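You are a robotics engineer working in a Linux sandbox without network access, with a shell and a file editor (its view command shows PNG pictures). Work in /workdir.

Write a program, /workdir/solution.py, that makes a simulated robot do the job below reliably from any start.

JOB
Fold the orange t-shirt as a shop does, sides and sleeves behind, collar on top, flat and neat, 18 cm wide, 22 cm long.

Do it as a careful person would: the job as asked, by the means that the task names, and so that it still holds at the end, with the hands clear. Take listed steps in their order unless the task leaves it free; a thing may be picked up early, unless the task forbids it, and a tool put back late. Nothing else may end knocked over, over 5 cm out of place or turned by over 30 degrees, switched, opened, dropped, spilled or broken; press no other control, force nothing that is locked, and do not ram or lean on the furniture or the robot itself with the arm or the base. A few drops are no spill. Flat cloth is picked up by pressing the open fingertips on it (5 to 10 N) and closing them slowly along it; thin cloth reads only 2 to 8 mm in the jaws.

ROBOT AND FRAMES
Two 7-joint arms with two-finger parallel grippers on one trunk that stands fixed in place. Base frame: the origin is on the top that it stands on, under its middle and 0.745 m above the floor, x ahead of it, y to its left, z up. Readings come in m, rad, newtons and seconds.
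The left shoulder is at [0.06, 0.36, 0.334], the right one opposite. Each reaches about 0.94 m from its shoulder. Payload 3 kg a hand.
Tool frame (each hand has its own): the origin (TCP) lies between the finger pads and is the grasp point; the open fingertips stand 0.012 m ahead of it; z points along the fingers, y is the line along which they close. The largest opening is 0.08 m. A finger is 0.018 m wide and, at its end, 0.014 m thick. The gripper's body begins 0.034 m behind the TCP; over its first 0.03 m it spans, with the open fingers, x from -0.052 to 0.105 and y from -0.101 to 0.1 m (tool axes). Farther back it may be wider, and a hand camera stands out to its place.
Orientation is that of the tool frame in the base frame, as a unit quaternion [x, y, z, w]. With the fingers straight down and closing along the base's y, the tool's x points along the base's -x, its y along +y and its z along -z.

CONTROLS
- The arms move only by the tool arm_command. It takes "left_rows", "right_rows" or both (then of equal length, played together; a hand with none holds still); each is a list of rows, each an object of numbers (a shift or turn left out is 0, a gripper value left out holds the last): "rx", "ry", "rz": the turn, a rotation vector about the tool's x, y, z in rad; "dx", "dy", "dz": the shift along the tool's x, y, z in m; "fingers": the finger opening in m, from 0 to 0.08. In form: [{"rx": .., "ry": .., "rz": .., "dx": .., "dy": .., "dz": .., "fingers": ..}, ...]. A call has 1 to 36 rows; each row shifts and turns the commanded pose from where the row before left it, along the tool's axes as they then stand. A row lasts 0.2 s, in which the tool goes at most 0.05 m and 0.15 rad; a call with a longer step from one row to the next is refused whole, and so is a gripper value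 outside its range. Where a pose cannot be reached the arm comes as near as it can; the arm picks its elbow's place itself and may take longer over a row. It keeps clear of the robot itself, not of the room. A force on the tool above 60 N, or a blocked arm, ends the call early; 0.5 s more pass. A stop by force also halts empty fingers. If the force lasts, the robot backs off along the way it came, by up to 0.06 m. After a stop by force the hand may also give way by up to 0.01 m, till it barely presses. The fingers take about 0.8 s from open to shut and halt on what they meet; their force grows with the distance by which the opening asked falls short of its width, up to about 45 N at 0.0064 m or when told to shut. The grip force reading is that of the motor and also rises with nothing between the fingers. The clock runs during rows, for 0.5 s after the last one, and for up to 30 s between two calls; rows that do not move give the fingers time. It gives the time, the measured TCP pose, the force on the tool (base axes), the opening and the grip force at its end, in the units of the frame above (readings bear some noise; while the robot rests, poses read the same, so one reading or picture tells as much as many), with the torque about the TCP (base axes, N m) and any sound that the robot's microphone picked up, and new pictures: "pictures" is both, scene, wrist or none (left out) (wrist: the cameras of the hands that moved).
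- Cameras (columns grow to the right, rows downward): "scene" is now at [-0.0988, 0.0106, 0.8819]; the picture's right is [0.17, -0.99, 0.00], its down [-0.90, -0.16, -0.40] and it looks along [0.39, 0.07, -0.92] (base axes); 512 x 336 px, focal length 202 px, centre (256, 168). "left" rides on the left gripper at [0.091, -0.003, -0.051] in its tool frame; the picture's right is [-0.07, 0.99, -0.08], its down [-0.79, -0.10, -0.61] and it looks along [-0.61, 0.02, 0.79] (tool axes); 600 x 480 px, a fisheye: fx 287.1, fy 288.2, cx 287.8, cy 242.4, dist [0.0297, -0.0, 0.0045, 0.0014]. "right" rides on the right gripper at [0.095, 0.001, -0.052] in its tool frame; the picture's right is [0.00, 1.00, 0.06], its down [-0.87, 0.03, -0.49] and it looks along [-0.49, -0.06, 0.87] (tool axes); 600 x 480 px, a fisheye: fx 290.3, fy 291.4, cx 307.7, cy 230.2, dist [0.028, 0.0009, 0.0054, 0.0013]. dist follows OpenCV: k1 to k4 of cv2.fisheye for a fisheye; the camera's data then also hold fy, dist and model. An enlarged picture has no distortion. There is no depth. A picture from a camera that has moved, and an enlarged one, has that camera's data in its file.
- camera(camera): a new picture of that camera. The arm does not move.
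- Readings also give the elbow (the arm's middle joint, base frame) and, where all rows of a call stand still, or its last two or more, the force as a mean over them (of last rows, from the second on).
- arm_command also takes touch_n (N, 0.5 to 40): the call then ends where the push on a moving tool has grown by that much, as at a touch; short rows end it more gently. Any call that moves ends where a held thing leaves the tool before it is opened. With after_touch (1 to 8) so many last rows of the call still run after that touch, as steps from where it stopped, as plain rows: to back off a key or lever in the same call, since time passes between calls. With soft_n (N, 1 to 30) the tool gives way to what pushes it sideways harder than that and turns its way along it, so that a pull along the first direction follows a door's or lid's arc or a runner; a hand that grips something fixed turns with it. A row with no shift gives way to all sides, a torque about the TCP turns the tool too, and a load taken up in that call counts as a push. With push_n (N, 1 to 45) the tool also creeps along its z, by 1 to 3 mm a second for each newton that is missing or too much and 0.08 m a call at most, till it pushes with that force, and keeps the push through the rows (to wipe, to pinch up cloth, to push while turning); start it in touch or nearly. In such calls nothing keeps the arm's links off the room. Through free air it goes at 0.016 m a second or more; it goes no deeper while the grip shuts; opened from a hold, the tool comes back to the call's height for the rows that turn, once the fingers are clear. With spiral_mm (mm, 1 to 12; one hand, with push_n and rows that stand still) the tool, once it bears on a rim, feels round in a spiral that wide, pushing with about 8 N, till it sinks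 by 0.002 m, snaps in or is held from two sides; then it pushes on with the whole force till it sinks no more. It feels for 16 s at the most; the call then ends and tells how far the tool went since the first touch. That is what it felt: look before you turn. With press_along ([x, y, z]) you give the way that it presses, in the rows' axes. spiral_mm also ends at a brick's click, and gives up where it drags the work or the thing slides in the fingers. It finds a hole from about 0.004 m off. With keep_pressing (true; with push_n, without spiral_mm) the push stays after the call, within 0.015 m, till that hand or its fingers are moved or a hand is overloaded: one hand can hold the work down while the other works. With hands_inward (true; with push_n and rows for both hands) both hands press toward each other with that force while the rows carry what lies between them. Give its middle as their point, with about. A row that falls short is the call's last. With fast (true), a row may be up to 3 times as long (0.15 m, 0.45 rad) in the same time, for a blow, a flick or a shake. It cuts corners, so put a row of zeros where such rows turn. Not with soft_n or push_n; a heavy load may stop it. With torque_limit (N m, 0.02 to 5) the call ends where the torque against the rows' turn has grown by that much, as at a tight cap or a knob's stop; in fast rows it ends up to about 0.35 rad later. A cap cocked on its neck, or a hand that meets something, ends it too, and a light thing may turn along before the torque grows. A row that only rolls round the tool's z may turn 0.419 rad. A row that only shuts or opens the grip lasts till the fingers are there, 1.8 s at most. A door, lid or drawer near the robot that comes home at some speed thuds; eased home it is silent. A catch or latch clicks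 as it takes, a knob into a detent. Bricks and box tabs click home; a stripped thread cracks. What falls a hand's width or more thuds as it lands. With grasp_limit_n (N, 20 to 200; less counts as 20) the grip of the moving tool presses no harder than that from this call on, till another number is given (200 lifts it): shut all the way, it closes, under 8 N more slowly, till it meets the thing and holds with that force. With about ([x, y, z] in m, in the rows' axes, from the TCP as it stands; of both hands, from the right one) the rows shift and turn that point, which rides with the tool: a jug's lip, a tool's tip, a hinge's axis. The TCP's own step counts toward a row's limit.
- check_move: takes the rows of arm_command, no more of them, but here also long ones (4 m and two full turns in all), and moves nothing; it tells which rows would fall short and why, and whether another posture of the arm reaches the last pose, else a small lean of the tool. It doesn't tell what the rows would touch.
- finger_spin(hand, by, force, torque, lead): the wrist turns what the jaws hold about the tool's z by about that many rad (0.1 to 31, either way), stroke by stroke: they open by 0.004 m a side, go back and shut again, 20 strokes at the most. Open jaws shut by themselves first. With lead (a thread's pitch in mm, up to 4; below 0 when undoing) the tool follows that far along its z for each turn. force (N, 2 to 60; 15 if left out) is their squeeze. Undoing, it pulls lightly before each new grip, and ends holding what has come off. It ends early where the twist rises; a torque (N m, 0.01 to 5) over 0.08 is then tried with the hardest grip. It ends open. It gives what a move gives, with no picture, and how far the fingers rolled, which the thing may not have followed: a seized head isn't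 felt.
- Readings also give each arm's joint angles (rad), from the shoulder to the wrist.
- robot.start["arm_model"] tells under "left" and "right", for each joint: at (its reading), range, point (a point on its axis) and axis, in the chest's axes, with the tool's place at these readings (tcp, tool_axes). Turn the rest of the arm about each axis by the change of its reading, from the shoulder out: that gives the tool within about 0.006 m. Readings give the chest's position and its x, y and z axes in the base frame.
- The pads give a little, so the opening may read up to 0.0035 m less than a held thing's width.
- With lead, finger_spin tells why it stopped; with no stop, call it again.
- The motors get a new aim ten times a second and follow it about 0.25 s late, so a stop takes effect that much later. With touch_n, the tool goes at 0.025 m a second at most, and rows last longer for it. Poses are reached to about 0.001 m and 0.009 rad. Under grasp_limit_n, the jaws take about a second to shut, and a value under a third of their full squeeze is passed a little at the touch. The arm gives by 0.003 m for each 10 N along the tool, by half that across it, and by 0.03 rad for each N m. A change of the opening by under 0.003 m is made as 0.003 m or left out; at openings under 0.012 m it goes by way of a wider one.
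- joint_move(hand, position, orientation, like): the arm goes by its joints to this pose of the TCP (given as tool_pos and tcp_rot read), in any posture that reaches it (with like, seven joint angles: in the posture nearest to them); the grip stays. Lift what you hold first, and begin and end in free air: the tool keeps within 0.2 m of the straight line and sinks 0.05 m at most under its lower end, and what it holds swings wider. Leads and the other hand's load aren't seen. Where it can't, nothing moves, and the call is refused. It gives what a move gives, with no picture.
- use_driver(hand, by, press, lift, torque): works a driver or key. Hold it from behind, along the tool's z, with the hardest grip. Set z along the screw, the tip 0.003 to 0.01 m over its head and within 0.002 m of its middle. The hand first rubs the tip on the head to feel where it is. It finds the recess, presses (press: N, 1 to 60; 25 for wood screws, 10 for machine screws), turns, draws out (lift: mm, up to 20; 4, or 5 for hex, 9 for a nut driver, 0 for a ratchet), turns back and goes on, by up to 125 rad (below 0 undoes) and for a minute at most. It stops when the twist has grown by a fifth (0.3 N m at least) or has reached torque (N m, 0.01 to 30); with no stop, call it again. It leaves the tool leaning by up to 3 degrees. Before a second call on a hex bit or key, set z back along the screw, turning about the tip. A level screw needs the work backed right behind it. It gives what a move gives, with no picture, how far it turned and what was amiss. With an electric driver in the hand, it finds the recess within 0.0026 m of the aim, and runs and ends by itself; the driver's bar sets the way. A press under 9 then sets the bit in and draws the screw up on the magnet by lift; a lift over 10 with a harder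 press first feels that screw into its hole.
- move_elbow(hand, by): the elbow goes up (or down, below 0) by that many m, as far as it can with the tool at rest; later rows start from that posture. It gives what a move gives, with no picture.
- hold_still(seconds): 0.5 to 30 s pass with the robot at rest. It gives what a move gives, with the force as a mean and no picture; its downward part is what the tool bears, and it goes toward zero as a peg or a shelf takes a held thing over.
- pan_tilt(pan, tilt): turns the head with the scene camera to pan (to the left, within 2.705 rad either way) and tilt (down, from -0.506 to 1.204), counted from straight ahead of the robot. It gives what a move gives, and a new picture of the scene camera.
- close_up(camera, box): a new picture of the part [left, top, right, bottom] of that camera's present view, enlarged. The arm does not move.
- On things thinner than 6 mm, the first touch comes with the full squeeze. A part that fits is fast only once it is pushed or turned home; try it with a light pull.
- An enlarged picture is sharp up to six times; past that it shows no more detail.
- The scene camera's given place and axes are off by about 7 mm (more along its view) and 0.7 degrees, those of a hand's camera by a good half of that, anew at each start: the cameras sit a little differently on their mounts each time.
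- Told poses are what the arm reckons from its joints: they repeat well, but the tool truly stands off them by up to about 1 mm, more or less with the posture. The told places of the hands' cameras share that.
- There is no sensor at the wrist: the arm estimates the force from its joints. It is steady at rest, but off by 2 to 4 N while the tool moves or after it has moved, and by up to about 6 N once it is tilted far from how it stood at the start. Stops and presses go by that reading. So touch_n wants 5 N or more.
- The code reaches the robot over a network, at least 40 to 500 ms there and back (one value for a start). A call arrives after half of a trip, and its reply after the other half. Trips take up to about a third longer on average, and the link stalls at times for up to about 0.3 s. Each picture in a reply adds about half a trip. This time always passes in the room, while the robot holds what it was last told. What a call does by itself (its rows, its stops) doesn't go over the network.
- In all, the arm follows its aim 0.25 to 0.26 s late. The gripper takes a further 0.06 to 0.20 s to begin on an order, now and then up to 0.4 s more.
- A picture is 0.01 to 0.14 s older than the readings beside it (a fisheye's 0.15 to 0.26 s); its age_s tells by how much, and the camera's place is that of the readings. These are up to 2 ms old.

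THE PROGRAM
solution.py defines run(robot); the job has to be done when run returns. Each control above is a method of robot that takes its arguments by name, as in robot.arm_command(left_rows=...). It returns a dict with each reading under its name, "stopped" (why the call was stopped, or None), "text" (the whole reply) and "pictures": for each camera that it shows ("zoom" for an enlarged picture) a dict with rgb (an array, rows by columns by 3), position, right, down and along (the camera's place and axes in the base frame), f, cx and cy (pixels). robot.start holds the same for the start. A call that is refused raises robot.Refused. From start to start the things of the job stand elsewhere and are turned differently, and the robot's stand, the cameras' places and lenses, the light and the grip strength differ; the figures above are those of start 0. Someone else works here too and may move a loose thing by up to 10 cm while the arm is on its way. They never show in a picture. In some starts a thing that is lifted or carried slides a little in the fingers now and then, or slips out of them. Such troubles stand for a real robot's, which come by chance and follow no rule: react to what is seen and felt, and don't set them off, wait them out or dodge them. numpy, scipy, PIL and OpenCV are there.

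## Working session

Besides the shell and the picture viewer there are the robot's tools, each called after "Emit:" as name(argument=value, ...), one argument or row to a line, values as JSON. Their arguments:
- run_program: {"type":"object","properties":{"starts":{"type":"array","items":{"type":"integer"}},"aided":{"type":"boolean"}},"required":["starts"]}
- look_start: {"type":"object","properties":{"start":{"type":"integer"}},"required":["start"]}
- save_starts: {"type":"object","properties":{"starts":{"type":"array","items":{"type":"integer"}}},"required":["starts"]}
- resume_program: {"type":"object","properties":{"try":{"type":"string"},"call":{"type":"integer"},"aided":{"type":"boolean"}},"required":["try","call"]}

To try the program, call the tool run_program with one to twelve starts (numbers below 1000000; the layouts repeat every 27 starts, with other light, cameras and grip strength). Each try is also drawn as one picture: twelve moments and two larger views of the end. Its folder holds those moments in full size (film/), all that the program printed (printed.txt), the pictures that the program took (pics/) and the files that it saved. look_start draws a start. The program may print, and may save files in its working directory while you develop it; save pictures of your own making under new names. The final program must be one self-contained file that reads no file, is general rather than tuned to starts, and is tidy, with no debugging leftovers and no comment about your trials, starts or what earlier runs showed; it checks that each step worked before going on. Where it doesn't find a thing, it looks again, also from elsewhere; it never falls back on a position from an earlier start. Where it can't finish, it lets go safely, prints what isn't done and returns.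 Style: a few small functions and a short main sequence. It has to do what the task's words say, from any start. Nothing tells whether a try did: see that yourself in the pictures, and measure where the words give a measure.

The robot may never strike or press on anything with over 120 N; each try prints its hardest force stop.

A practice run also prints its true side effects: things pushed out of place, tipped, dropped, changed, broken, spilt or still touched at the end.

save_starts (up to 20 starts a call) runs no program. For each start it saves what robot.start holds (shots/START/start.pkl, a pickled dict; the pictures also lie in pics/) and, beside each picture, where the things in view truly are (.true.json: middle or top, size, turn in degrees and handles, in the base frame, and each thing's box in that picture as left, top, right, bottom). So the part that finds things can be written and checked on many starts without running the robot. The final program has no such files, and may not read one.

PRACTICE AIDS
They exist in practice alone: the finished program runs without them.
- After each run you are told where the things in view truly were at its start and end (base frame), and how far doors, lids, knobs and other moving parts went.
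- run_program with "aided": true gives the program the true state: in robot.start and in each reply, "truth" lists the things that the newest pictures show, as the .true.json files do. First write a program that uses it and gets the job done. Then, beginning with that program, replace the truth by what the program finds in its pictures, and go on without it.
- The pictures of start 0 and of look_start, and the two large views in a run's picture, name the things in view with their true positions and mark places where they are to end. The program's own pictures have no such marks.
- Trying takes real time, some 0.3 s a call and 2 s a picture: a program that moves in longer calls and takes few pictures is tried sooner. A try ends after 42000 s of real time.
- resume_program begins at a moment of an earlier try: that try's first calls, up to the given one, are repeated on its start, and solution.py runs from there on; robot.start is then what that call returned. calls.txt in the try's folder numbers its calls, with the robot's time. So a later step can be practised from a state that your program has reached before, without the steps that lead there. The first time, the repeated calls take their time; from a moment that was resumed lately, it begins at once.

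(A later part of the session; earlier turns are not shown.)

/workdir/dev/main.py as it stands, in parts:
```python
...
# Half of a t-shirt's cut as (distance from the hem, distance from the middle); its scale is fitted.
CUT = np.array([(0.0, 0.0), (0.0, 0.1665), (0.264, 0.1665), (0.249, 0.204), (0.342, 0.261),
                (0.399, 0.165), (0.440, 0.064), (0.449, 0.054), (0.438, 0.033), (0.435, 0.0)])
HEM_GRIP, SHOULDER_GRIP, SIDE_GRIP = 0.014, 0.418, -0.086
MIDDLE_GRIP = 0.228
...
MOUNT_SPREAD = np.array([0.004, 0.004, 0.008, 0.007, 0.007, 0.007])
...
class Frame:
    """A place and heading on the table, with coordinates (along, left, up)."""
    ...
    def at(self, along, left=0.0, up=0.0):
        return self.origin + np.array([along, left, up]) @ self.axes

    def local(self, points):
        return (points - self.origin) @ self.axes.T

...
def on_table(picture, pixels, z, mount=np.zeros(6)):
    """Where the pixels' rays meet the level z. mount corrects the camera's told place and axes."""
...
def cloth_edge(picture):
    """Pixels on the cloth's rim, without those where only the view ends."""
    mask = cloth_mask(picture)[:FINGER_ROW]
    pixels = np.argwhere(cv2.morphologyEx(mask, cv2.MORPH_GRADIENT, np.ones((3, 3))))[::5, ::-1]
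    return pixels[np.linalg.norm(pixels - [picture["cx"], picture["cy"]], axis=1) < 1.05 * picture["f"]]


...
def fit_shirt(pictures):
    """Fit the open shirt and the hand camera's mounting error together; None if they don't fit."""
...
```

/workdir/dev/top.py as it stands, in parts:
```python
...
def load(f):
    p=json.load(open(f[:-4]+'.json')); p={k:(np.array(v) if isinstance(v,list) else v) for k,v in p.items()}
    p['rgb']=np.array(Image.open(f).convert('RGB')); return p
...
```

View /workdir/dev/m.png

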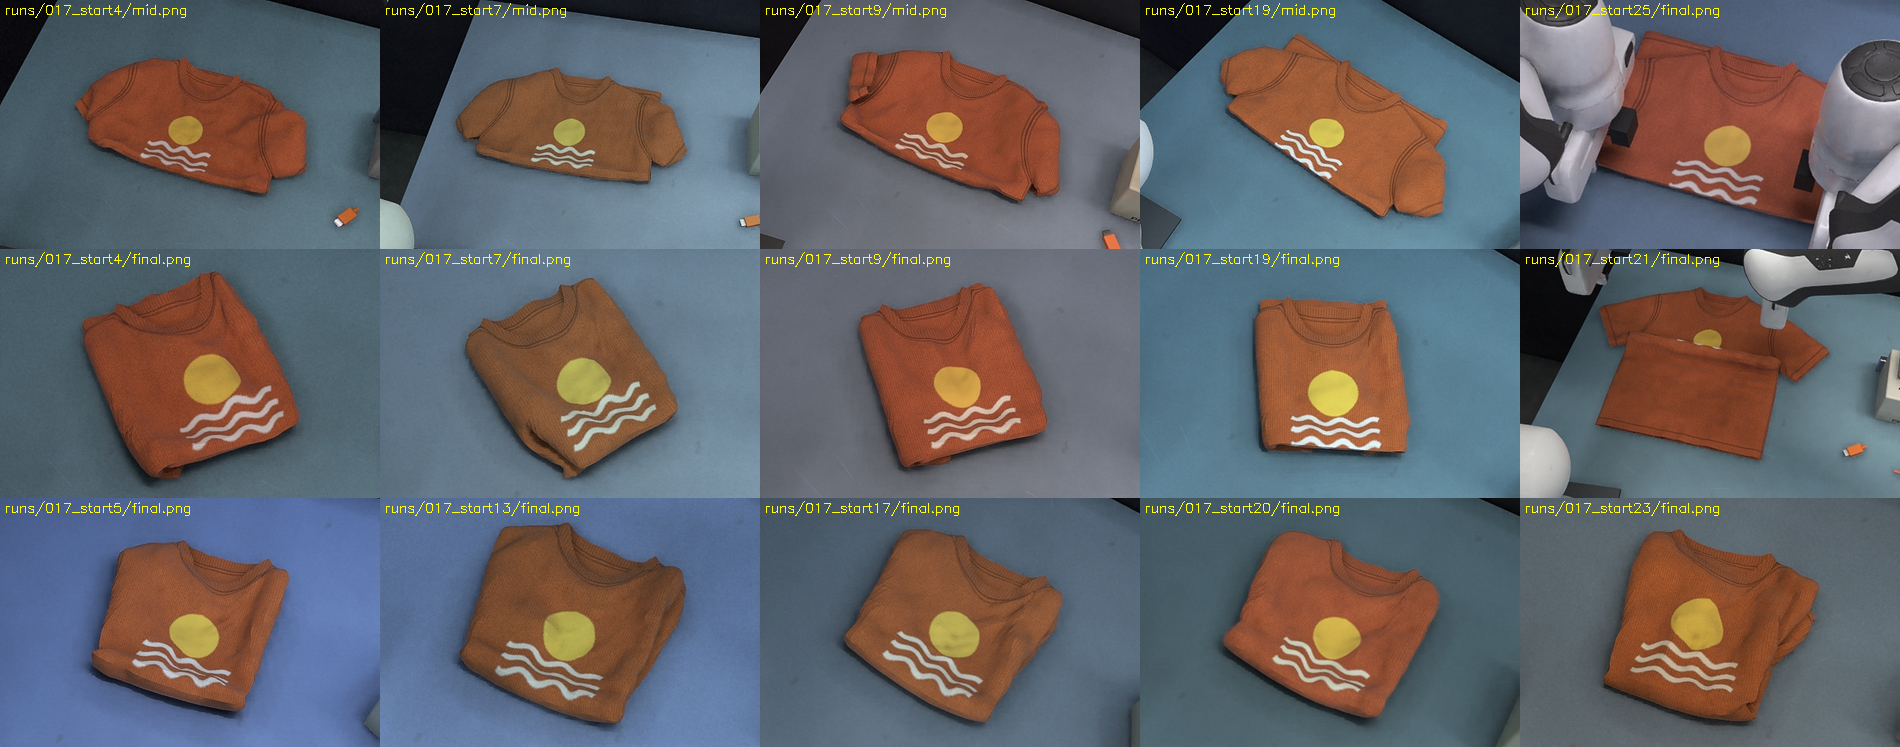

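```bash
cd /workdir && cp dev/main.py dev/main_sidesfirst.py && cat > dev/t8.py <<'EOF'
import sys,glob,time,pickle; sys.path.insert(0,'/workdir/dev')
from top import *
from main import *
def tf(sh):
    c=np.array(sh['own_corners']); hem=(c[0]+c[1])/2; d=np.array(sh['neck'])-hem
    return Frame(hem,np.arctan2(d[1],d[0]))
def sdist(P,cut):
    P=np.c_[P[:,0],np.abs(P[:,1])]; best=np.full(len(P),9.); 
    for a,b in zip(cut,cut[1:]):
        u=b-a; t=np.clip((P-a)@u/(u@u),0,1); d=P-a-t[:,None]*u; n=np.linalg.norm(d,axis=1)*np.sign(u[0]*d[:,1]-u[1]*d[:,0])
        best=np.where(np.abs(n)<np.abs(best),n,best)
    return best
D=[]
for R in sorted(glob.glob('runs/01[57]_*')):
    T=tf(json.loads(open(R+'/truth.jsonl').readline())); pics=[load(f) for f in sorted(glob.glob(R+'/pics/*left.png'))[1:4]]
    D.append([T,[(p,cloth_edge(p)) for p in pics],np.zeros(6)])
def pts(d,m,h): return [d[0].local(on_table(p,e,d[0].origin[2]+h,m)) for p,e in d[1]]
for h in (0.0,0.003,0.006):
    cut=CUT.copy()
    for it in range(6):
        for d in D: d[2]=least_squares(lambda m:np.r_[sdist(np.vstack(pts(d,m,h)),cut),0.003*m/MOUNT_SPREAD],d[2],x_scale=MOUNT_SPREAD,loss='soft_l1',f_scale=0.003).x
        P=np.vstack([np.vstack(pts(d,d[2],h)) for d in D])[::3]
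        def mk(x): c=x.reshape(-1,2).copy(); c[0]=c[1,0],0; c[-1,1]=0; return c
        r=least_squares(lambda x:np.r_[sdist(P,mk(x)),0.3*(x-CUT.ravel())],cut.ravel(),loss='soft_l1',f_scale=0.003); cut=mk(r.x)
    print(h,'mad',np.mean(np.abs(r.fun)),np.round(cut,4).tolist())
    print(' mount mean',np.round(np.mean([d[2] for d in D],0)*1000,1),'sd',np.round(np.std([d[2] for d in D],0)*1000,1),' per view',[round(1000*np.mean([np.median(sdist(pts(d,d[2],h)[k],cut)) for d in D]),2) for k in range(3)])
EOF
python3 dev/t8.py
```

```text
0.0 mad 0.0013847682078949137 [[-0.001, 0.0], [-0.001, 0.1661], [0.2616, 0.1659], [0.2466, 0.2052], [0.3399, 0.2646], [0.3955, 0.169], [0.4382, 0.0641], [0.4481, 0.0563], [0.4363, 0.0337], [0.435, 0.0]]
 mount mean [ 1.5 -1.2  1.4 -0.4  0.2 -0.7] sd [3.5 2.3 4.6 4.3 4.1 4.3]  per view [np.float64(0.52), np.float64(-0.6), np.float64(0.07)]
0.003 mad 0.0013839460419299739 [[-0.001, 0.0], [-0.001, 0.1661], [0.2616, 0.1659], [0.2466, 0.2052], [0.3399, 0.2646], [0.3955, 0.169], [0.4382, 0.0641], [0.4481, 0.0563], [0.4363, 0.0337], [0.435, 0.0]]
 mount mean [ 1.5  0.4 -1.1 -0.5  0.2 -0.7] sd [3.6 2.4 4.6 4.3 4.1 4.3]  per view [np.float64(0.52), np.float64(-0.6), np.float64(0.07)]
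0.006 mad 0.0013831995447731796 [[-0.001, 0.0], [-0.001, 0.1661], [0.2616, 0.1658], [0.2466, 0.2052], [0.3399, 0.2646], [0.3955, 0.169], [0.4382, 0.0641], [0.4481, 0.0563], [0.4363, 0.0337], [0.435, 0.0]]
 mount mean [ 1.5  2.  -3.6 -0.5  0.2 -0.7] sd [3.6 2.4 4.6 4.3 4.  4.3]  per view [np.float64(0.52), np.float64(-0.6), np.float64(0.07)]
```

```bash
cd /workdir && ls dev/main_sidesfirst.py && python3 - <<'EOF'
s=open('dev/main.py').read()
a=s.index("CUT = np.array("); b=s.index("HEM_GRIP, SHOULDER_GRIP")
s=s[:a]+'''CUT = np.array([(0.0, 0.0), (0.0, 0.166), (0.262, 0.166), (0.247, 0.205), (0.341, 0.264),
                (0.396, 0.169), (0.439, 0.064), (0.449, 0.056), (0.437, 0.034), (0.436, 0.0)])
'''+s[b:]
open('dev/main.py','w').write(s)
EOF
cat > dev/t9.py <<'EOF'
import sys,glob,time,pickle; sys.path.insert(0,'/workdir/dev')
from top import *
from main import *
def tf(sh):
    c=np.array(sh['own_corners']); hem=(c[0]+c[1])/2; d=np.array(sh['neck'])-hem
    return Frame(hem,np.arctan2(d[1],d[0]))
E=[]
for R in sorted(glob.glob('runs/01[57]_*')):
    T=tf(json.loads(open(R+'/truth.jsonl').readline())); pics=[load(f) for f in sorted(glob.glob(R+'/pics/*left.png'))[1:4]]
    s=fit_shirt(pics); E.append([*(1000*T.local(s.frame.at(0.223*s.scale))-[223,0,0]),np.degrees(s.frame.angle-T.angle),100*(s.scale-1)])
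print(np.round(np.mean(E,0),2),np.round(np.std(E,0),2),np.round(np.abs(E).max(0),2))
EOF
python3 dev/t9.py
```

```text
dev/main_sidesfirst.py
[-0.76 -0.1   3.77  0.05 -0.54] [0.69 0.93 2.85 0.15 0.36] [2.07 2.82 9.08 0.35 1.29]
```

```bash
cd /workdir && grep -v "^     own" runs/017_start25/log.txt | sed 's/F\[[^]]*\]//g; s/real=[0-9]*//' | sed -n '10,24p' | cut -c1-220; sed -n '8,17p' runs/017_start25/joints.txt | cut -c1-120; echo; cut -c1-118 runs/017_start19/joints.txt | sed -n '8,10p;14,16p;24,27p;29,35p'; grep -h "pinch/j_run/_" runs/017_start{4,7,9,19}/log.txt | sed 's/t=.* l \[/l [/'
```

```text
   ERR H [1.7 0.  0.8] S [-3.3  0.2  0.8]
#9 j_run/_run_code t=23.5   l [0.3747, 0.238, 0.2377]  w0.0401 | r [0.3295, -0.2694, 0.3601]  w0.0401
#10 j_run/_run_code t=25.9   l [0.3748, 0.2379, 0.2377]  w0.0401 | r [0.3906, -0.0608, 0.2373]  w0.0401
#11 j_run/_run_code t=28.0   l [0.3747, 0.2378, 0.032]  w0.0401 | r [0.3904, -0.061, 0.0319]  w0.0401
#12 to_height/touch/pinch/j_run t=30.6  touch l [0.3755, 0.2374, 0.0092]  w0.0401 | r [0.3904, -0.0614, 0.0318]  w0.0401
#13 to_height/touch/pinch/j_run t=33.1  touch l [0.3754, 0.2374, 0.0095]  w0.0401 | r [0.3912, -0.0607, 0.0089]  w0.0401
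#14 pinch/j_run/_run_code t=40.9   l [0.3758, 0.2372, 0.0094]  w0.0040 | r [0.3909, -0.0606, 0.0086]  w0.0061
#15 j_run/_run_code t=43.3   l [0.4293, 0.2414, 0.1215]  w0.0040 | r [0.4452, -0.0591, 0.1213]  w0.0040
#16 j_run/_run_code t=46.0   l [0.539, 0.2484, 0.2562]  w0.0040 | r [0.5202, -0.0525, 0.2557]  w0.0040
#17 j_run/_run_code t=50.5   l [0.3146, 0.2629, 0.0219]  w0.0040 | r [0.2957, -0.0345, 0.0246]  w0.0040
#18 release/j_run/_run_code t=51.7   l [0.3146, 0.2629, 0.0219]  w0.0279 | r [0.2957, -0.0344, 0.0245]  w0.0279
#19 release/j_run t=53.4   l [0.3086, 0.2632, 0.053]  w0.0279 | r [0.2886, -0.0347, 0.0621]  w0.0279
     ! left hand out of reach, approached as far as the arm can: row 4 (row 4: joint 4 at its end (1 is at the shoulder); short by 0.006 m and 0.0 rad)
#20 let_go/j_run/_run_code t=54.4   l [0.3087, 0.2632, 0.053]  w0.0401 | r [0.2887, -0.0347, 0.062]  w0.0401
#21 to_height/let_go/j_run t=55.1   l [0.3087, 0.2632, 0.053]  w0.0401 | r [0.2887, -0.0347, 0.062]  w0.0401
#9 [0.239, -0.525, 0.145, 2.85, 0.096, 0.815, -1.218] [0.473, -0.902, -0.124, 2.751, -0.101, 1.293, -1.145] [-0.0279, 0.
#10 [0.239, -0.525, 0.147, 2.85, 0.096, 0.815, -1.215] [0.649, -0.166, 0.087, 2.525, 0.023, 0.784, -0.901] [-0.0279, 0.3
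#11 [0.286, 0.246, 0.019, 2.864, -0.255, 0.035, -0.955] [0.656, 0.384, 0.059, 2.541, -0.093, 0.22, -0.817] [0.21, 0.3139
#12 [0.346, 0.347, -0.04, 2.833, -0.271, -0.038, -0.939] [0.656, 0.384, 0.059, 2.541, -0.093, 0.22, -0.817] [0.235, 0.30
#13 [0.346, 0.346, -0.04, 2.833, -0.269, -0.037, -0.939] [0.667, 0.459, 0.045, 2.517, -0.106, 0.168, -0.806] [0.235, 0.3
#14 [0.342, 0.347, -0.038, 2.833, -0.272, -0.042, -0.937] [0.658, 0.461, 0.054, 2.515, -0.106, 0.169, -0.808] [0.236, 0.
#15 [0.068, -0.019, 0.246, 2.768, 0.005, 0.391, -1.208] [0.539, 0.206, 0.117, 2.44, -0.042, 0.496, -0.929] [0.1319, 0.33
#16 [0.04, -0.068, 0.187, 2.36, 0.016, 0.85, -1.417] [0.492, 0.106, 0.098, 2.143, -0.01, 0.894, -0.904] [0.119, 0.342, 0
#17 [0.459, 0.25, -0.18, 3.03, -0.314, -0.138, -1.04] [0.833, 0.351, 0.07, 2.667, -0.176, 0.126, -0.428] [0.2069, 0.3042
#18 [0.459, 0.25, -0.18, 3.028, -0.314, -0.138, -1.04] [0.833, 0.351, 0.07, 2.667, -0.176, 0.126, -0.428] [0.2069, 0.304

#9 [0.075, -0.468, 0.218, 2.784, 0.14, 0.822, -1.529] [0.595, -0.922, -0.229, 2.749, -0.187, 1.304, -1.061] [-0.0119, 
#10 [0.073, -0.468, 0.22, 2.784, 0.14, 0.824, -1.527] [0.791, -0.133, 0.052, 2.47, 0.009, 0.806, -0.595] [-0.0119, 0.3
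#11 [0.08, 0.251, 0.122, 2.81, -0.295, 0.089, -1.208] [0.829, 0.386, 0.012, 2.498, -0.023, 0.262, -0.571] [0.2171, 0.3
#15 [-0.07, 0.04, 0.321, 2.69, -0.033, 0.417, -1.421] [0.717, 0.216, 0.031, 2.424, -0.016, 0.504, -0.674] [0.153, 0.34
#16 [-0.098, 0.117, 0.279, 2.136, -0.033, 0.897, -1.477] [0.586, 0.288, -0.005, 1.89, 0.002, 0.969, -0.873] [0.1781, 0
#17 [0.126, 0.279, 0.024, 2.866, -0.316, -0.002, -1.211] [0.855, 0.442, 0.031, 2.461, -0.054, 0.243, -0.527] [0.225, 0
#27 [-0.344, 0.4, 0.99, 1.997, -0.284, 1.07, -2.443] [0.63, -0.927, -0.25, 2.744, -0.208, 1.314, -1.038] [0.2379, 0.35
#28 [-0.344, 0.4, 0.99, 1.997, -0.284, 1.07, -2.442] [0.471, 0.01, 0.508, 2.354, -0.209, 0.719, 1.223] [0.2379, 0.351,
#29 [-0.101, 0.775, 0.679, 1.998, -0.604, 0.745, -2.272] [0.653, 0.508, 0.244, 2.304, -0.771, 0.349, 1.682] [0.331, 0.
#30 [-0.075, 0.819, 0.644, 1.977, -0.632, 0.721, -2.258] [0.653, 0.508, 0.244, 2.306, -0.771, 0.351, 1.682] [0.339, 0.
#32 [-0.068, 0.819, 0.641, 1.976, -0.635, 0.719, -2.25] [0.695, 0.564, 0.194, 2.279, -0.819, 0.311, 1.728] [0.3391, 0.
#33 [-0.862, 0.473, 1.459, 2.037, -0.417, 1.225, -2.431] [0.538, 0.099, 0.517, 2.087, -0.236, 0.92, 1.278] [0.2211, 0.
#34 [-0.747, 0.22, 1.381, 1.902, -0.077, 1.251, -1.887] [0.518, -0.41, 0.237, 2.435, 0.089, 0.963, 0.105] [0.1769, 0.3
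#35 [-1.766, 0.475, 1.948, 2.784, -0.504, 0.723, -1.888] [0.698, 0.241, 0.503, 2.323, -0.408, 0.518, 0.937] [0.1119, 0
#36 [-1.634, 0.452, 1.941, 2.67, -0.422, 0.787, -1.864] [0.611, 0.112, 0.529, 2.412, -0.265, 0.522, 0.764] [0.13, 0.47
#37 [-0.215, 0.726, 0.705, 2.155, -0.614, 0.576, -1.623] [0.627, 0.426, 0.063, 2.531, -0.785, 0.054, 0.869] [0.322, 0.
#38 [-0.215, 0.726, 0.705, 2.155, -0.614, 0.576, -1.623] [0.627, 0.426, 0.061, 2.531, -0.785, 0.054, 0.869] [0.322, 0.
#14 pinch/j_run/_run_code l [0.396, 0.17, 0.0069] F[1.7, 1.1, 7.1] w0.0076 | r [0.3647, -0.0251, 0.0078] F[1.3, -0.7, 7.2] w0.0065
#32 pinch/j_run/_run_code l [0.5158, -0.0003, 0.0099] F[-1.0, 1.8, 6.3] w0.0076 | r [0.344, 0.0318, 0.0086] F[-0.9, -1.6, 7.0] w0.0076
#14 pinch/j_run/_run_code l [0.4398, 0.2261, 0.0052] F[-0.8, 0.4, 7.9] w0.0028 | r [0.3922, -0.0079, 0.0055] F[-1.1, 1.2, 7.2] w0.0028
#32 pinch/j_run/_run_code l [0.5148, 0.0409, 0.0083] F[1.5, 0.2, 7.3] w0.0053 | r [0.3447, 0.0543, 0.0084] F[-0.4, 1.8, 8.2] w0.0070
#14 pinch/j_run/_run_code l [0.3813, 0.1644, 0.0137] F[1.9, 1.1, 7.2] w0.0030 | r [0.3971, -0.0337, 0.0133] F[0.8, -0.1, 5.9] w0.0032
#32 pinch/j_run/_run_code l [0.5187, -0.0178, 0.0169] F[-0.4, -0.3, 7.1] w0.0070 | r [0.347, 0.0066, 0.0154] F[0.7, -0.3, 7.6] w0.0073
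#14 pinch/j_run/_run_code l [0.4042, 0.2607, 0.0082] F[-2.2, -0.8, 9.4] w0.0051 | r [0.3667, -0.0148, 0.0084] F[-0.7, -0.7, 7.2] w0.0055
#32 pinch/j_run/_run_code l [0.528, 0.0409, 0.0115] F[-0.6, 1.8, 6.8] w0.0043 | r [0.3582, 0.0596, 0.0123] F[-1.9, -0.4, 7.0] w0.0066
```

```bash
cd /workdir; cat dev/main.py
```

```text
"""Fold an orange t-shirt that lies open and face up, the way a shop does.

The shirt is never turned over. Both hands pinch it on a fold line, lift it till it hangs, and lay it
down so that the hanging ends land underneath: first the sides and sleeves, then the lower half.
Lengths are in metres. A hand pose is (x, y, z, yaw, pitch, roll), counted from fingers straight down.
"""
from collections import namedtuple
from contextlib import suppress

import cv2
import numpy as np
from scipy.optimize import least_squares
from scipy.spatial import cKDTree
from scipy.spatial.transform import Rotation
from scipy.stats import siegelslopes

WIDTH, LENGTH, TOLERANCE = 0.18, 0.22, 0.02

# Half of a t-shirt's cut as (distance from the hem, distance from the middle); its scale is fitted.
CUT = np.array([(0.0, 0.0), (0.0, 0.166), (0.262, 0.166), (0.247, 0.205), (0.341, 0.264),
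                (0.396, 0.169), (0.439, 0.064), (0.449, 0.056), (0.437, 0.034), (0.436, 0.0)])
HEM_GRIP, SHOULDER_GRIP, SIDE_GRIP = 0.014, 0.418, -0.086
MIDDLE_GRIP = 0.228

# Ways of the hands as (distance left of the strip's middle, height) and (distance past the grip, height).
SIDES_OUT = [(-0.10, 0.345), (0.115, 0.175), (0.135, 0.168)]
SIDES_APEX = [(0.092, 0.193)]
SIDES_BACK = [(-0.018, 0.075), (-0.052, 0.052), (-0.075, 0.030)]
HEM_UP = [(0.055, 0.13), (0.145, 0.265)]
HEM_DOWN = [(0.145, 0.235), (0.025, 0.13), (-0.08, 0.04)]

HANDS = ("left", "right")
PARKED = {"left": [0.36, 0.36, 0.36, -np.pi / 2, 0, 0], "right": [0.33, -0.27, 0.36, np.pi / 2, 0, 0]}
NEAREST_X, WALL_GAP, CLUTTER_GAP = 0.158, 0.065, 0.215
OPENING, CLOTH_IN_JAWS = 0.04, 0.0024
FINGER_ROW = 300
MOUNT_SPREAD = np.array([0.004, 0.004, 0.008, 0.007, 0.007, 0.007])
FINGERS_DOWN = Rotation.from_quat([0, 1, 0, 0])

Shirt = namedtuple("Shirt", "frame scale mount")


class Unfinished(Exception):
    """A step has failed; the message tells how."""


class Frame:
    """A place and heading on the table, with coordinates (along, left, up)."""

    def __init__(self, origin, angle):
        self.origin, self.angle = np.array(origin), angle
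        self.axes = Rotation.from_euler("z", angle).as_matrix().T

    def at(self, along, left=0.0, up=0.0):
        return self.origin + np.array([along, left, up]) @ self.axes

    def local(self, points):
        return (points - self.origin) @ self.axes.T

    def pose(self, along, left, up, turn=0.0, lean=(0.0, 0.0)):
        lean_x, lean_y = np.dot(lean, self.axes[:2, :2])
        return np.r_[self.at(along, left, up), self.angle + turn, lean_x, -lean_y]


# ---------------------------------------------------------------- moving

def row_between(start, end):
    before, after = (Rotation.from_euler("zyx", pose[3:]) * FINGERS_DOWN for pose in (start, end))
    change = np.r_[before.inv().apply(end[:3] - start[:3]), (before.inv() * after).as_rotvec()]
    return dict(zip(("dx", "dy", "dz", "rx", "ry", "rz"), change.tolist()))


def paced(ways, step):
    """Cut the hands' ways into rows that keep time with each other, and start and end gently."""
    legs = np.diff(ways, axis=1)
    rows = np.maximum(np.linalg.norm(legs[..., :3], axis=2) / step, np.abs(legs[..., 3:]).sum(axis=2) / 0.14)
    marks = np.r_[0, np.cumsum(rows.max(axis=0) + 1e-6)]
    pace = np.convolve(np.ones(int(np.ceil(marks[-1]))), np.ones(4))
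    times = np.r_[0, np.cumsum(pace)] / pace.sum() * marks[-1]
    return [np.column_stack([np.interp(times, marks, values) for values in way.T]) for way in ways]


class Arms:
    """Both hands, with their commanded poses and the latest readings."""

    def __init__(self, robot):
        self.robot, self.reading = robot, robot.start
        self.pose = {hand: np.zeros(6) for hand in HANDS}
        self.follow(HANDS, 0.0)

    def follow(self, hands, slack):
        """Take over the measured pose where it has left the commanded one."""
        for hand in hands:
            angles = (Rotation.from_quat(self.reading[hand + "_tcp_rot"]) * FINGERS_DOWN).as_euler("zyx")
            shift = self.reading[hand + "_tool_pos"] - self.pose[hand][:3]
            turn = (angles - self.pose[hand][3:] + np.pi) % (2 * np.pi) - np.pi
            self.pose[hand] = self.pose[hand] + np.r_[shift * (np.linalg.norm(shift) > slack),
                                                      turn * (np.linalg.norm(turn) > 0.025)]

    def command(self, rows, **options):
        self.reading = self.robot.arm_command(**{hand + "_rows": rows[hand] for hand in rows}, **options)
        stopped = self.reading["stopped"]
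        self.follow(rows, 0.0 if stopped or "push_n" in options else 0.003)
        if stopped and "touch_n" not in options:
            raise Unfinished(f"a move was stopped ({stopped})")
        if "out of reach" in self.reading["text"]:
            raise Unfinished("a place is out of reach")

    def move(self, ways, step=0.045, fingers=None, **options):
        """Take each named hand to a pose, or through a list of poses."""
        paths = dict(zip(ways, paced([np.vstack([self.pose[hand], ways[hand]]) for hand in ways], step)))
        grip = {} if fingers is None else {"fingers": fingers}
        for first in range(0, max(map(len, paths.values())) - 1, 36):
            rows = {}
            for hand, path in paths.items():
                part = path[first:first + 37]
                rows[hand] = [{**row_between(*pair), **grip} for pair in zip(part, part[1:])]
                self.pose[hand] = part[-1]
            self.command(rows, **options)
            if self.reading["stopped"]:
                break

    def to_height(self, hands, z, **options):
        self.move({hand: np.r_[self.pose[hand][:2], z, self.pose[hand][3:]] for hand in hands}, **options)

    def touch(self, hand):
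        self.to_height([hand], self.pose[hand][2] - 0.06, step=0.004, touch_n=6)
        if not self.reading["stopped"]:
            raise Unfinished("the fingers did not meet the cloth")

    def holds(self, hand):
        return CLOTH_IN_JAWS < self.reading[hand + "_gripper_width"] < 0.02

    def picture(self):
        self.command({"left": [{}]}, pictures="wrist")
        return self.reading["pictures"]["left"]

    def park(self):
        self.to_height(HANDS, 0.25, fingers=OPENING)
        self.move({"right": PARKED["right"]})


# ---------------------------------------------------------------- seeing

def on_table(picture, pixels, z, mount=np.zeros(6)):
    """Where the pixels' rays meet the level z. mount corrects the camera's told place and axes."""
    xy = (pixels - [picture["cx"], picture["cy"]]) / [picture["f"], picture.get("fy", picture["f"])]
    ahead = np.ones(len(xy))
    if picture.get("model") == "fisheye":
        angle = radius = np.linalg.norm(xy, axis=1) + 1e-9
        for _ in range(6):
            angle = radius / np.polyval([*picture["dist"][::-1], 1], angle ** 2)
        ahead = radius / np.tan(angle)
    axes = np.array([picture["right"], picture["down"], picture["along"]])
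    place = picture["position"] + mount[:3] @ axes
    rays = Rotation.from_rotvec(mount[3:]).apply(np.c_[xy, ahead]) @ axes
    return place + rays * (z - place[2]) / np.minimum(rays[:, 2:], -1e-3)


def cloth_mask(picture):
    """The largest orange patch of a picture, its print included."""
    red, _, blue = cv2.split(cv2.GaussianBlur(picture["rgb"].astype(np.float32), (0, 0), 0.8))
    orange = ((red - blue) / (red + blue + 20) > 0.2).astype(np.uint8)
    orange = cv2.morphologyEx(orange, cv2.MORPH_OPEN, np.ones((3, 3)))
    contours = cv2.findContours(orange, cv2.RETR_EXTERNAL, cv2.CHAIN_APPROX_NONE)[0]
    largest = sorted(contours, key=cv2.contourArea)[-1:]
    return cv2.drawContours(np.zeros_like(orange), largest, -1, 1, cv2.FILLED)


def cloth_edge(picture):
    """Pixels on the cloth's rim, without those where only the view ends."""
    mask = cloth_mask(picture)[:FINGER_ROW]
    pixels = np.argwhere(cv2.morphologyEx(mask, cv2.MORPH_GRADIENT, np.ones((3, 3))))[::5, ::-1]
    return pixels[np.linalg.norm(pixels - [picture["cx"], picture["cy"]], axis=1) < 1.05 * picture["f"]]


def outline():
    side = np.vstack([np.linspace(a, b, int(np.linalg.norm(b - a) / 0.0003)) for a, b in zip(CUT, CUT[1:])])
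    return cKDTree(np.vstack([side, side * [1, -1]]))


def off_outline(shirt, picture, edge, cut=outline()):
    """How far each rim pixel lies from the outline of the open shirt."""
    points = shirt.frame.local(on_table(picture, edge, shirt.frame.origin[2], shirt.mount))
    return cut.query(points[:, :2] / shirt.scale)[0]


def fit_shirt(pictures):
    """Fit the open shirt and the hand camera's mounting error together; None if they don't fit."""
    views = [(picture, cloth_edge(picture)) for picture in pictures]
    if min(len(edge) for _, edge in views) < 50:
        return None
    middle = on_table(*views[0], 0.0).mean(axis=0)
    guess = np.r_[middle[0] - 0.25, middle[1], 0.0, 0.0, 1.0, np.zeros(6)]
    spread = np.r_[0.1, 0.1, 0.01, 0.4, 0.03, MOUNT_SPREAD]

    def shirt(values):
        return Shirt(Frame(values[:3], values[3]), values[4], values[5:])

    def misfit(values, reach):
        distances = np.concatenate([off_outline(shirt(values), *view) for view in views])
        return np.r_[distances / np.hypot(distances, reach), 0.5 * (values - guess) / spread]

    values = guess
    for reach in (0.15, 0.03, 0.006):
        values = least_squares(misfit, values, x_scale=spread, max_nfev=20, args=(reach,)).x
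    fits = all(np.mean(off_outline(shirt(values), *view) < 0.012) > 0.75 for view in views)
    return shirt(values) if fits else None


def table_features(picture, shirt, contrast):
    """Points of the table's level at which the picture shows an edge other than the shirt's."""
    light = np.log(cv2.GaussianBlur(picture["rgb"].astype(np.float32), (0, 0), 1.0) + 10)
    steps = cv2.morphologyEx(light, cv2.MORPH_GRADIENT, np.ones((5, 5))).max(axis=2)
    steps[cv2.dilate(cloth_mask(picture), np.ones((13, 13))) > 0] = 0
    return on_table(picture, np.argwhere(steps > contrast)[:, ::-1], shirt.frame.origin[2], shirt.mount)


def find_wall(picture, shirt):
    """A frame on the table's far edge that faces the wall behind it."""
    points = table_features(picture, shirt, 0.5)
    chest = shirt.frame.at(0.35)
    points = points[points[:, 0] > chest[0]]
    lanes = chest[1] + np.linspace(-0.18, 0.18, 19)
    ends = [points[np.abs(points[:, 1] - y) < 0.005, 0].min(initial=1.0) for y in lanes]
    slope, x = siegelslopes(ends, lanes)
    return Frame([x, 0.0, chest[2]], -np.arctan(slope))


def find_spot(picture, shirt, wall):
    """Where to lay the shirt so that the hands keep clear of the wall and of the things on the right."""
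    points = table_features(picture, shirt, 0.25)
    clutter = wall.local(points[(points[:, 0] > 0.22) & (points[:, 1] < shirt.frame.at(0.2)[1])])
    limit = clutter[clutter[:, 0] < -0.04, 1].max(initial=-1.0)
    along, left, _ = wall.local(np.array([0.23, 0.06, 0.0]))
    along = min(along, -WALL_GAP - 0.015 - SHOULDER_GRIP * shirt.scale)
    return Frame(wall.at(along, max(left, limit + CLUTTER_GAP)), wall.angle)


def glimpse(arms):
    """The rough middle of the shirt by the head camera, which looks around if need be."""
    for pan in (None, 0.0, 0.7, -0.7):
        if pan is None:
            reply = arms.robot.camera(camera="scene")
        else:
            arms.move({"left": PARKED["left"]})
            reply = arms.robot.pan_tilt(pan=pan, tilt=1.1)
        picture = reply["pictures"]["scene"]
        pixels = np.argwhere(cloth_mask(picture))[:, ::-1]
        if len(pixels) > 400:
            return Frame(on_table(picture, pixels, 0.0).mean(axis=0), 0.0)
    raise Unfinished("no orange shirt is in sight")


def survey(arms):
    """Find the open shirt, the wall and a free spot, from three views of the left hand's camera."""
    for _ in range(3):
        middle, pictures = glimpse(arms), []
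        for along, up, turn in ((0.055, 0.37, -np.pi), (-0.06, 0.37, 0.0), (0.08, 0.26, 0.0)):
            arms.move({"left": middle.pose(along, 0.0, up, turn)}, fingers=OPENING)
            pictures.append(arms.picture())
        shirt = fit_shirt(pictures)
        if shirt:
            wall = find_wall(pictures[2], shirt)
            return shirt, wall, find_spot(pictures[1], shirt, wall)
        arms.move({"left": PARKED["left"]})
    raise Unfinished("the shirt does not lie open and flat")


def measure(arms, shirt, near):
    """The rectangle round the folded cloth near a frame: a frame at its far end, its width and its length."""
    arms.move({"left": near.pose(0.0, 0.0, 0.36, -np.pi / 2)})
    picture = arms.picture()
    points = on_table(picture, cloth_edge(picture), near.origin[2] + 0.008, shirt.mount)
    turn = np.radians(cv2.minAreaRect(points[:, :2].astype(np.float32))[2]) - near.angle
    frame = Frame(near.origin, near.angle + (turn + np.pi / 4) % (np.pi / 2) - np.pi / 4)
    low, high = frame.local(points).min(axis=0), frame.local(points).max(axis=0)
    return Frame(frame.at(high[0], (low[1] + high[1]) / 2), frame.angle), high[1] - low[1], high[0] - low[0]


# ---------------------------------------------------------------- folding

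def side_grips(frame, shirt, way):
    """Poses with the left hand at the shoulder, leaning away from the wall, and the right at the hem."""
    return {"left": [frame.pose(SHOULDER_GRIP * shirt.scale, left, up, 0.0, (-0.2, 0.0)) for left, up in way],
            "right": [frame.pose(HEM_GRIP, left, up, np.pi) for left, up in way]}


def middle_grips(collar, way):
    """Poses with the hands side by side across the strip, leaning apart."""
    return {hand: [collar.pose(along - MIDDLE_GRIP, side * (WIDTH / 2 - 0.022), up, -side * np.pi / 2,
                               (0.0, side * 0.15)) for along, up in way] for hand, side in zip(HANDS, (1, -1))}


def shift_needed(shirt, wall):
    """How far the shirt must go lengthwise so that the hands have room at its hem and shoulder."""
    forward = NEAREST_X - shirt.frame.at(HEM_GRIP, SIDE_GRIP)[0]
    back = WALL_GAP + wall.local(shirt.frame.at(SHOULDER_GRIP * shirt.scale, SIDE_GRIP))[0]
    if max(forward, back) <= 0:
        return 0.0
    spare = min(0.02, -(forward + back) / 2)
    return forward + spare if forward > 0 else -back - spare


def slide(arms, shirt, shift):
    """Draw the open shirt along the table under the spread fingertips."""
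    start = 0.34 if shift > 0 else 0.12
    arms.move({"left": shirt.frame.pose(start, 0.0, 0.04)}, fingers=0.08)
    arms.touch("left")
    height = shirt.frame.local(arms.pose["left"][:3])[2]
    arms.move({"left": shirt.frame.pose(start + shift, 0.2 * abs(shift), height)}, step=0.008, push_n=6)
    arms.to_height(["left"], 0.25)
    arms.move({"left": PARKED["left"]})


def pinch(arms, force):
    """Gather the cloth under both hands into their jaws; let go again unless both have it."""
    for hand in HANDS:
        arms.touch(hand)
    rows = [{}] * 2 + [{"fingers": width} for width in np.linspace(OPENING, 0.0, 7)[1:].tolist()]
    arms.command(dict.fromkeys(HANDS, rows), push_n=force)
    if all(map(arms.holds, HANDS)):
        return True
    arms.command(dict.fromkeys(HANDS, [{"fingers": OPENING}]))
    return False


def release(arms, away):
    """Open the jaws and draw them off the fold, toward its outside."""
    arms.command(dict.fromkeys(HANDS, [{"fingers": 0.028}, {}]))
    arms.move({hand: arms.pose[hand] + np.r_[0.01 * away[:2], 0.05, 0, 0, 0] for hand in HANDS}, step=0.02)
    arms.park()


def carry(arms, grips, step):
    arms.move(grips, step)
    if not all(map(arms.holds, HANDS)):
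        raise Unfinished("the cloth slipped out of the fingers")


def take_side(arms):
    """Pinch the open shirt at both ends of its right fold line."""
    force = 7
    for _ in range(6):
        shirt, wall, spot = survey(arms)
        shift = shift_needed(shirt, wall)
        if shift:
            slide(arms, shirt, shift)
            continue
        arms.move(side_grips(shirt.frame, shirt, [(SIDE_GRIP, 0.22), (SIDE_GRIP, 0.045)]))
        picture = arms.picture()
        edge = cloth_edge(picture)
        if len(edge) > 20 and np.mean(off_outline(shirt, picture, edge) < 0.01) > 0.6:
            if pinch(arms, force):
                return shirt, spot
            force = 10
        arms.park()
        arms.move({"left": PARKED["left"]})
    raise Unfinished("the open shirt could not be picked up")


def fold_sides(arms):
    """Lay the shirt down as a strip, with both sides and sleeves underneath."""
    shirt, spot = take_side(arms)
    carry(arms, side_grips(shirt.frame, shirt, [(SIDE_GRIP, 0.08), (-0.02, 0.3)]), 0.025)
    carry(arms, side_grips(spot, shirt, [(-0.03, 0.385), (SIDES_OUT[0][0], 0.375)]), 0.025)
    for way in (SIDES_OUT, SIDES_APEX, SIDES_BACK):
        carry(arms, side_grips(spot, shirt, way), 0.02)
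    release(arms, -spot.axes[1])
    return shirt, Frame(spot.at(LENGTH), spot.angle)


def fold_hem(arms, shirt, middle):
    """Lay the strip down again with its lower half underneath."""
    for force in (7, 9, 10):
        collar, width, length = measure(arms, shirt, middle)
        print(f"Sides folded: the strip is {100 * width:.1f} cm wide and {100 * length:.1f} cm long.")
        if abs(width - WIDTH) > 2 * TOLERANCE or length < 1.8 * LENGTH:
            raise Unfinished("the sides do not lie behind the shirt")
        above = middle_grips(collar, [(0.0, 0.24)])
        for hand in HANDS:
            arms.move({hand: above[hand]})
        arms.move(middle_grips(collar, [(0.0, 0.045)]))
        if pinch(arms, force):
            break
        arms.park()
    else:
        raise Unfinished("the strip could not be picked up")
    for way in (HEM_UP, HEM_DOWN):
        carry(arms, middle_grips(collar, way), 0.022)
    release(arms, -collar.axes[0])
    return Frame(collar.at(HEM_DOWN[-1][0] - LENGTH / 2), collar.angle)


def check(arms, shirt, middle):
    _, width, length = measure(arms, shirt, middle)
    print(f"Lower half folded: the shirt is {100 * width:.1f} cm wide and {100 * length:.1f} cm long.")
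    arms.move({"left": PARKED["left"]})
    if max(abs(width - WIDTH), abs(length - LENGTH)) > TOLERANCE:
        raise Unfinished("the folded shirt does not have the size asked for")


def let_go(arms):
    """Put down what is still held, open the hands and lift them clear."""
    holding = [hand for hand in HANDS if arms.holds(hand)]
    with suppress(Unfinished, arms.robot.Refused):
        if holding:
            arms.to_height(holding, 0.06, step=0.005, touch_n=10)
    with suppress(Unfinished, arms.robot.Refused):
        arms.command(dict.fromkeys(HANDS, [{"fingers": OPENING}]))
        for hand in HANDS:
            arms.to_height([hand], max(0.25, arms.pose[hand][2]))


def run(robot):
    arms = Arms(robot)
    try:
        arms.move({"right": PARKED["right"]}, fingers=OPENING)
        shirt, strip = fold_sides(arms)
        check(arms, shirt, fold_hem(arms, shirt, strip))
    except (Unfinished, robot.Refused) as problem:
        let_go(arms)
        print(f"The shirt is not folded as asked: {problem}.")
```

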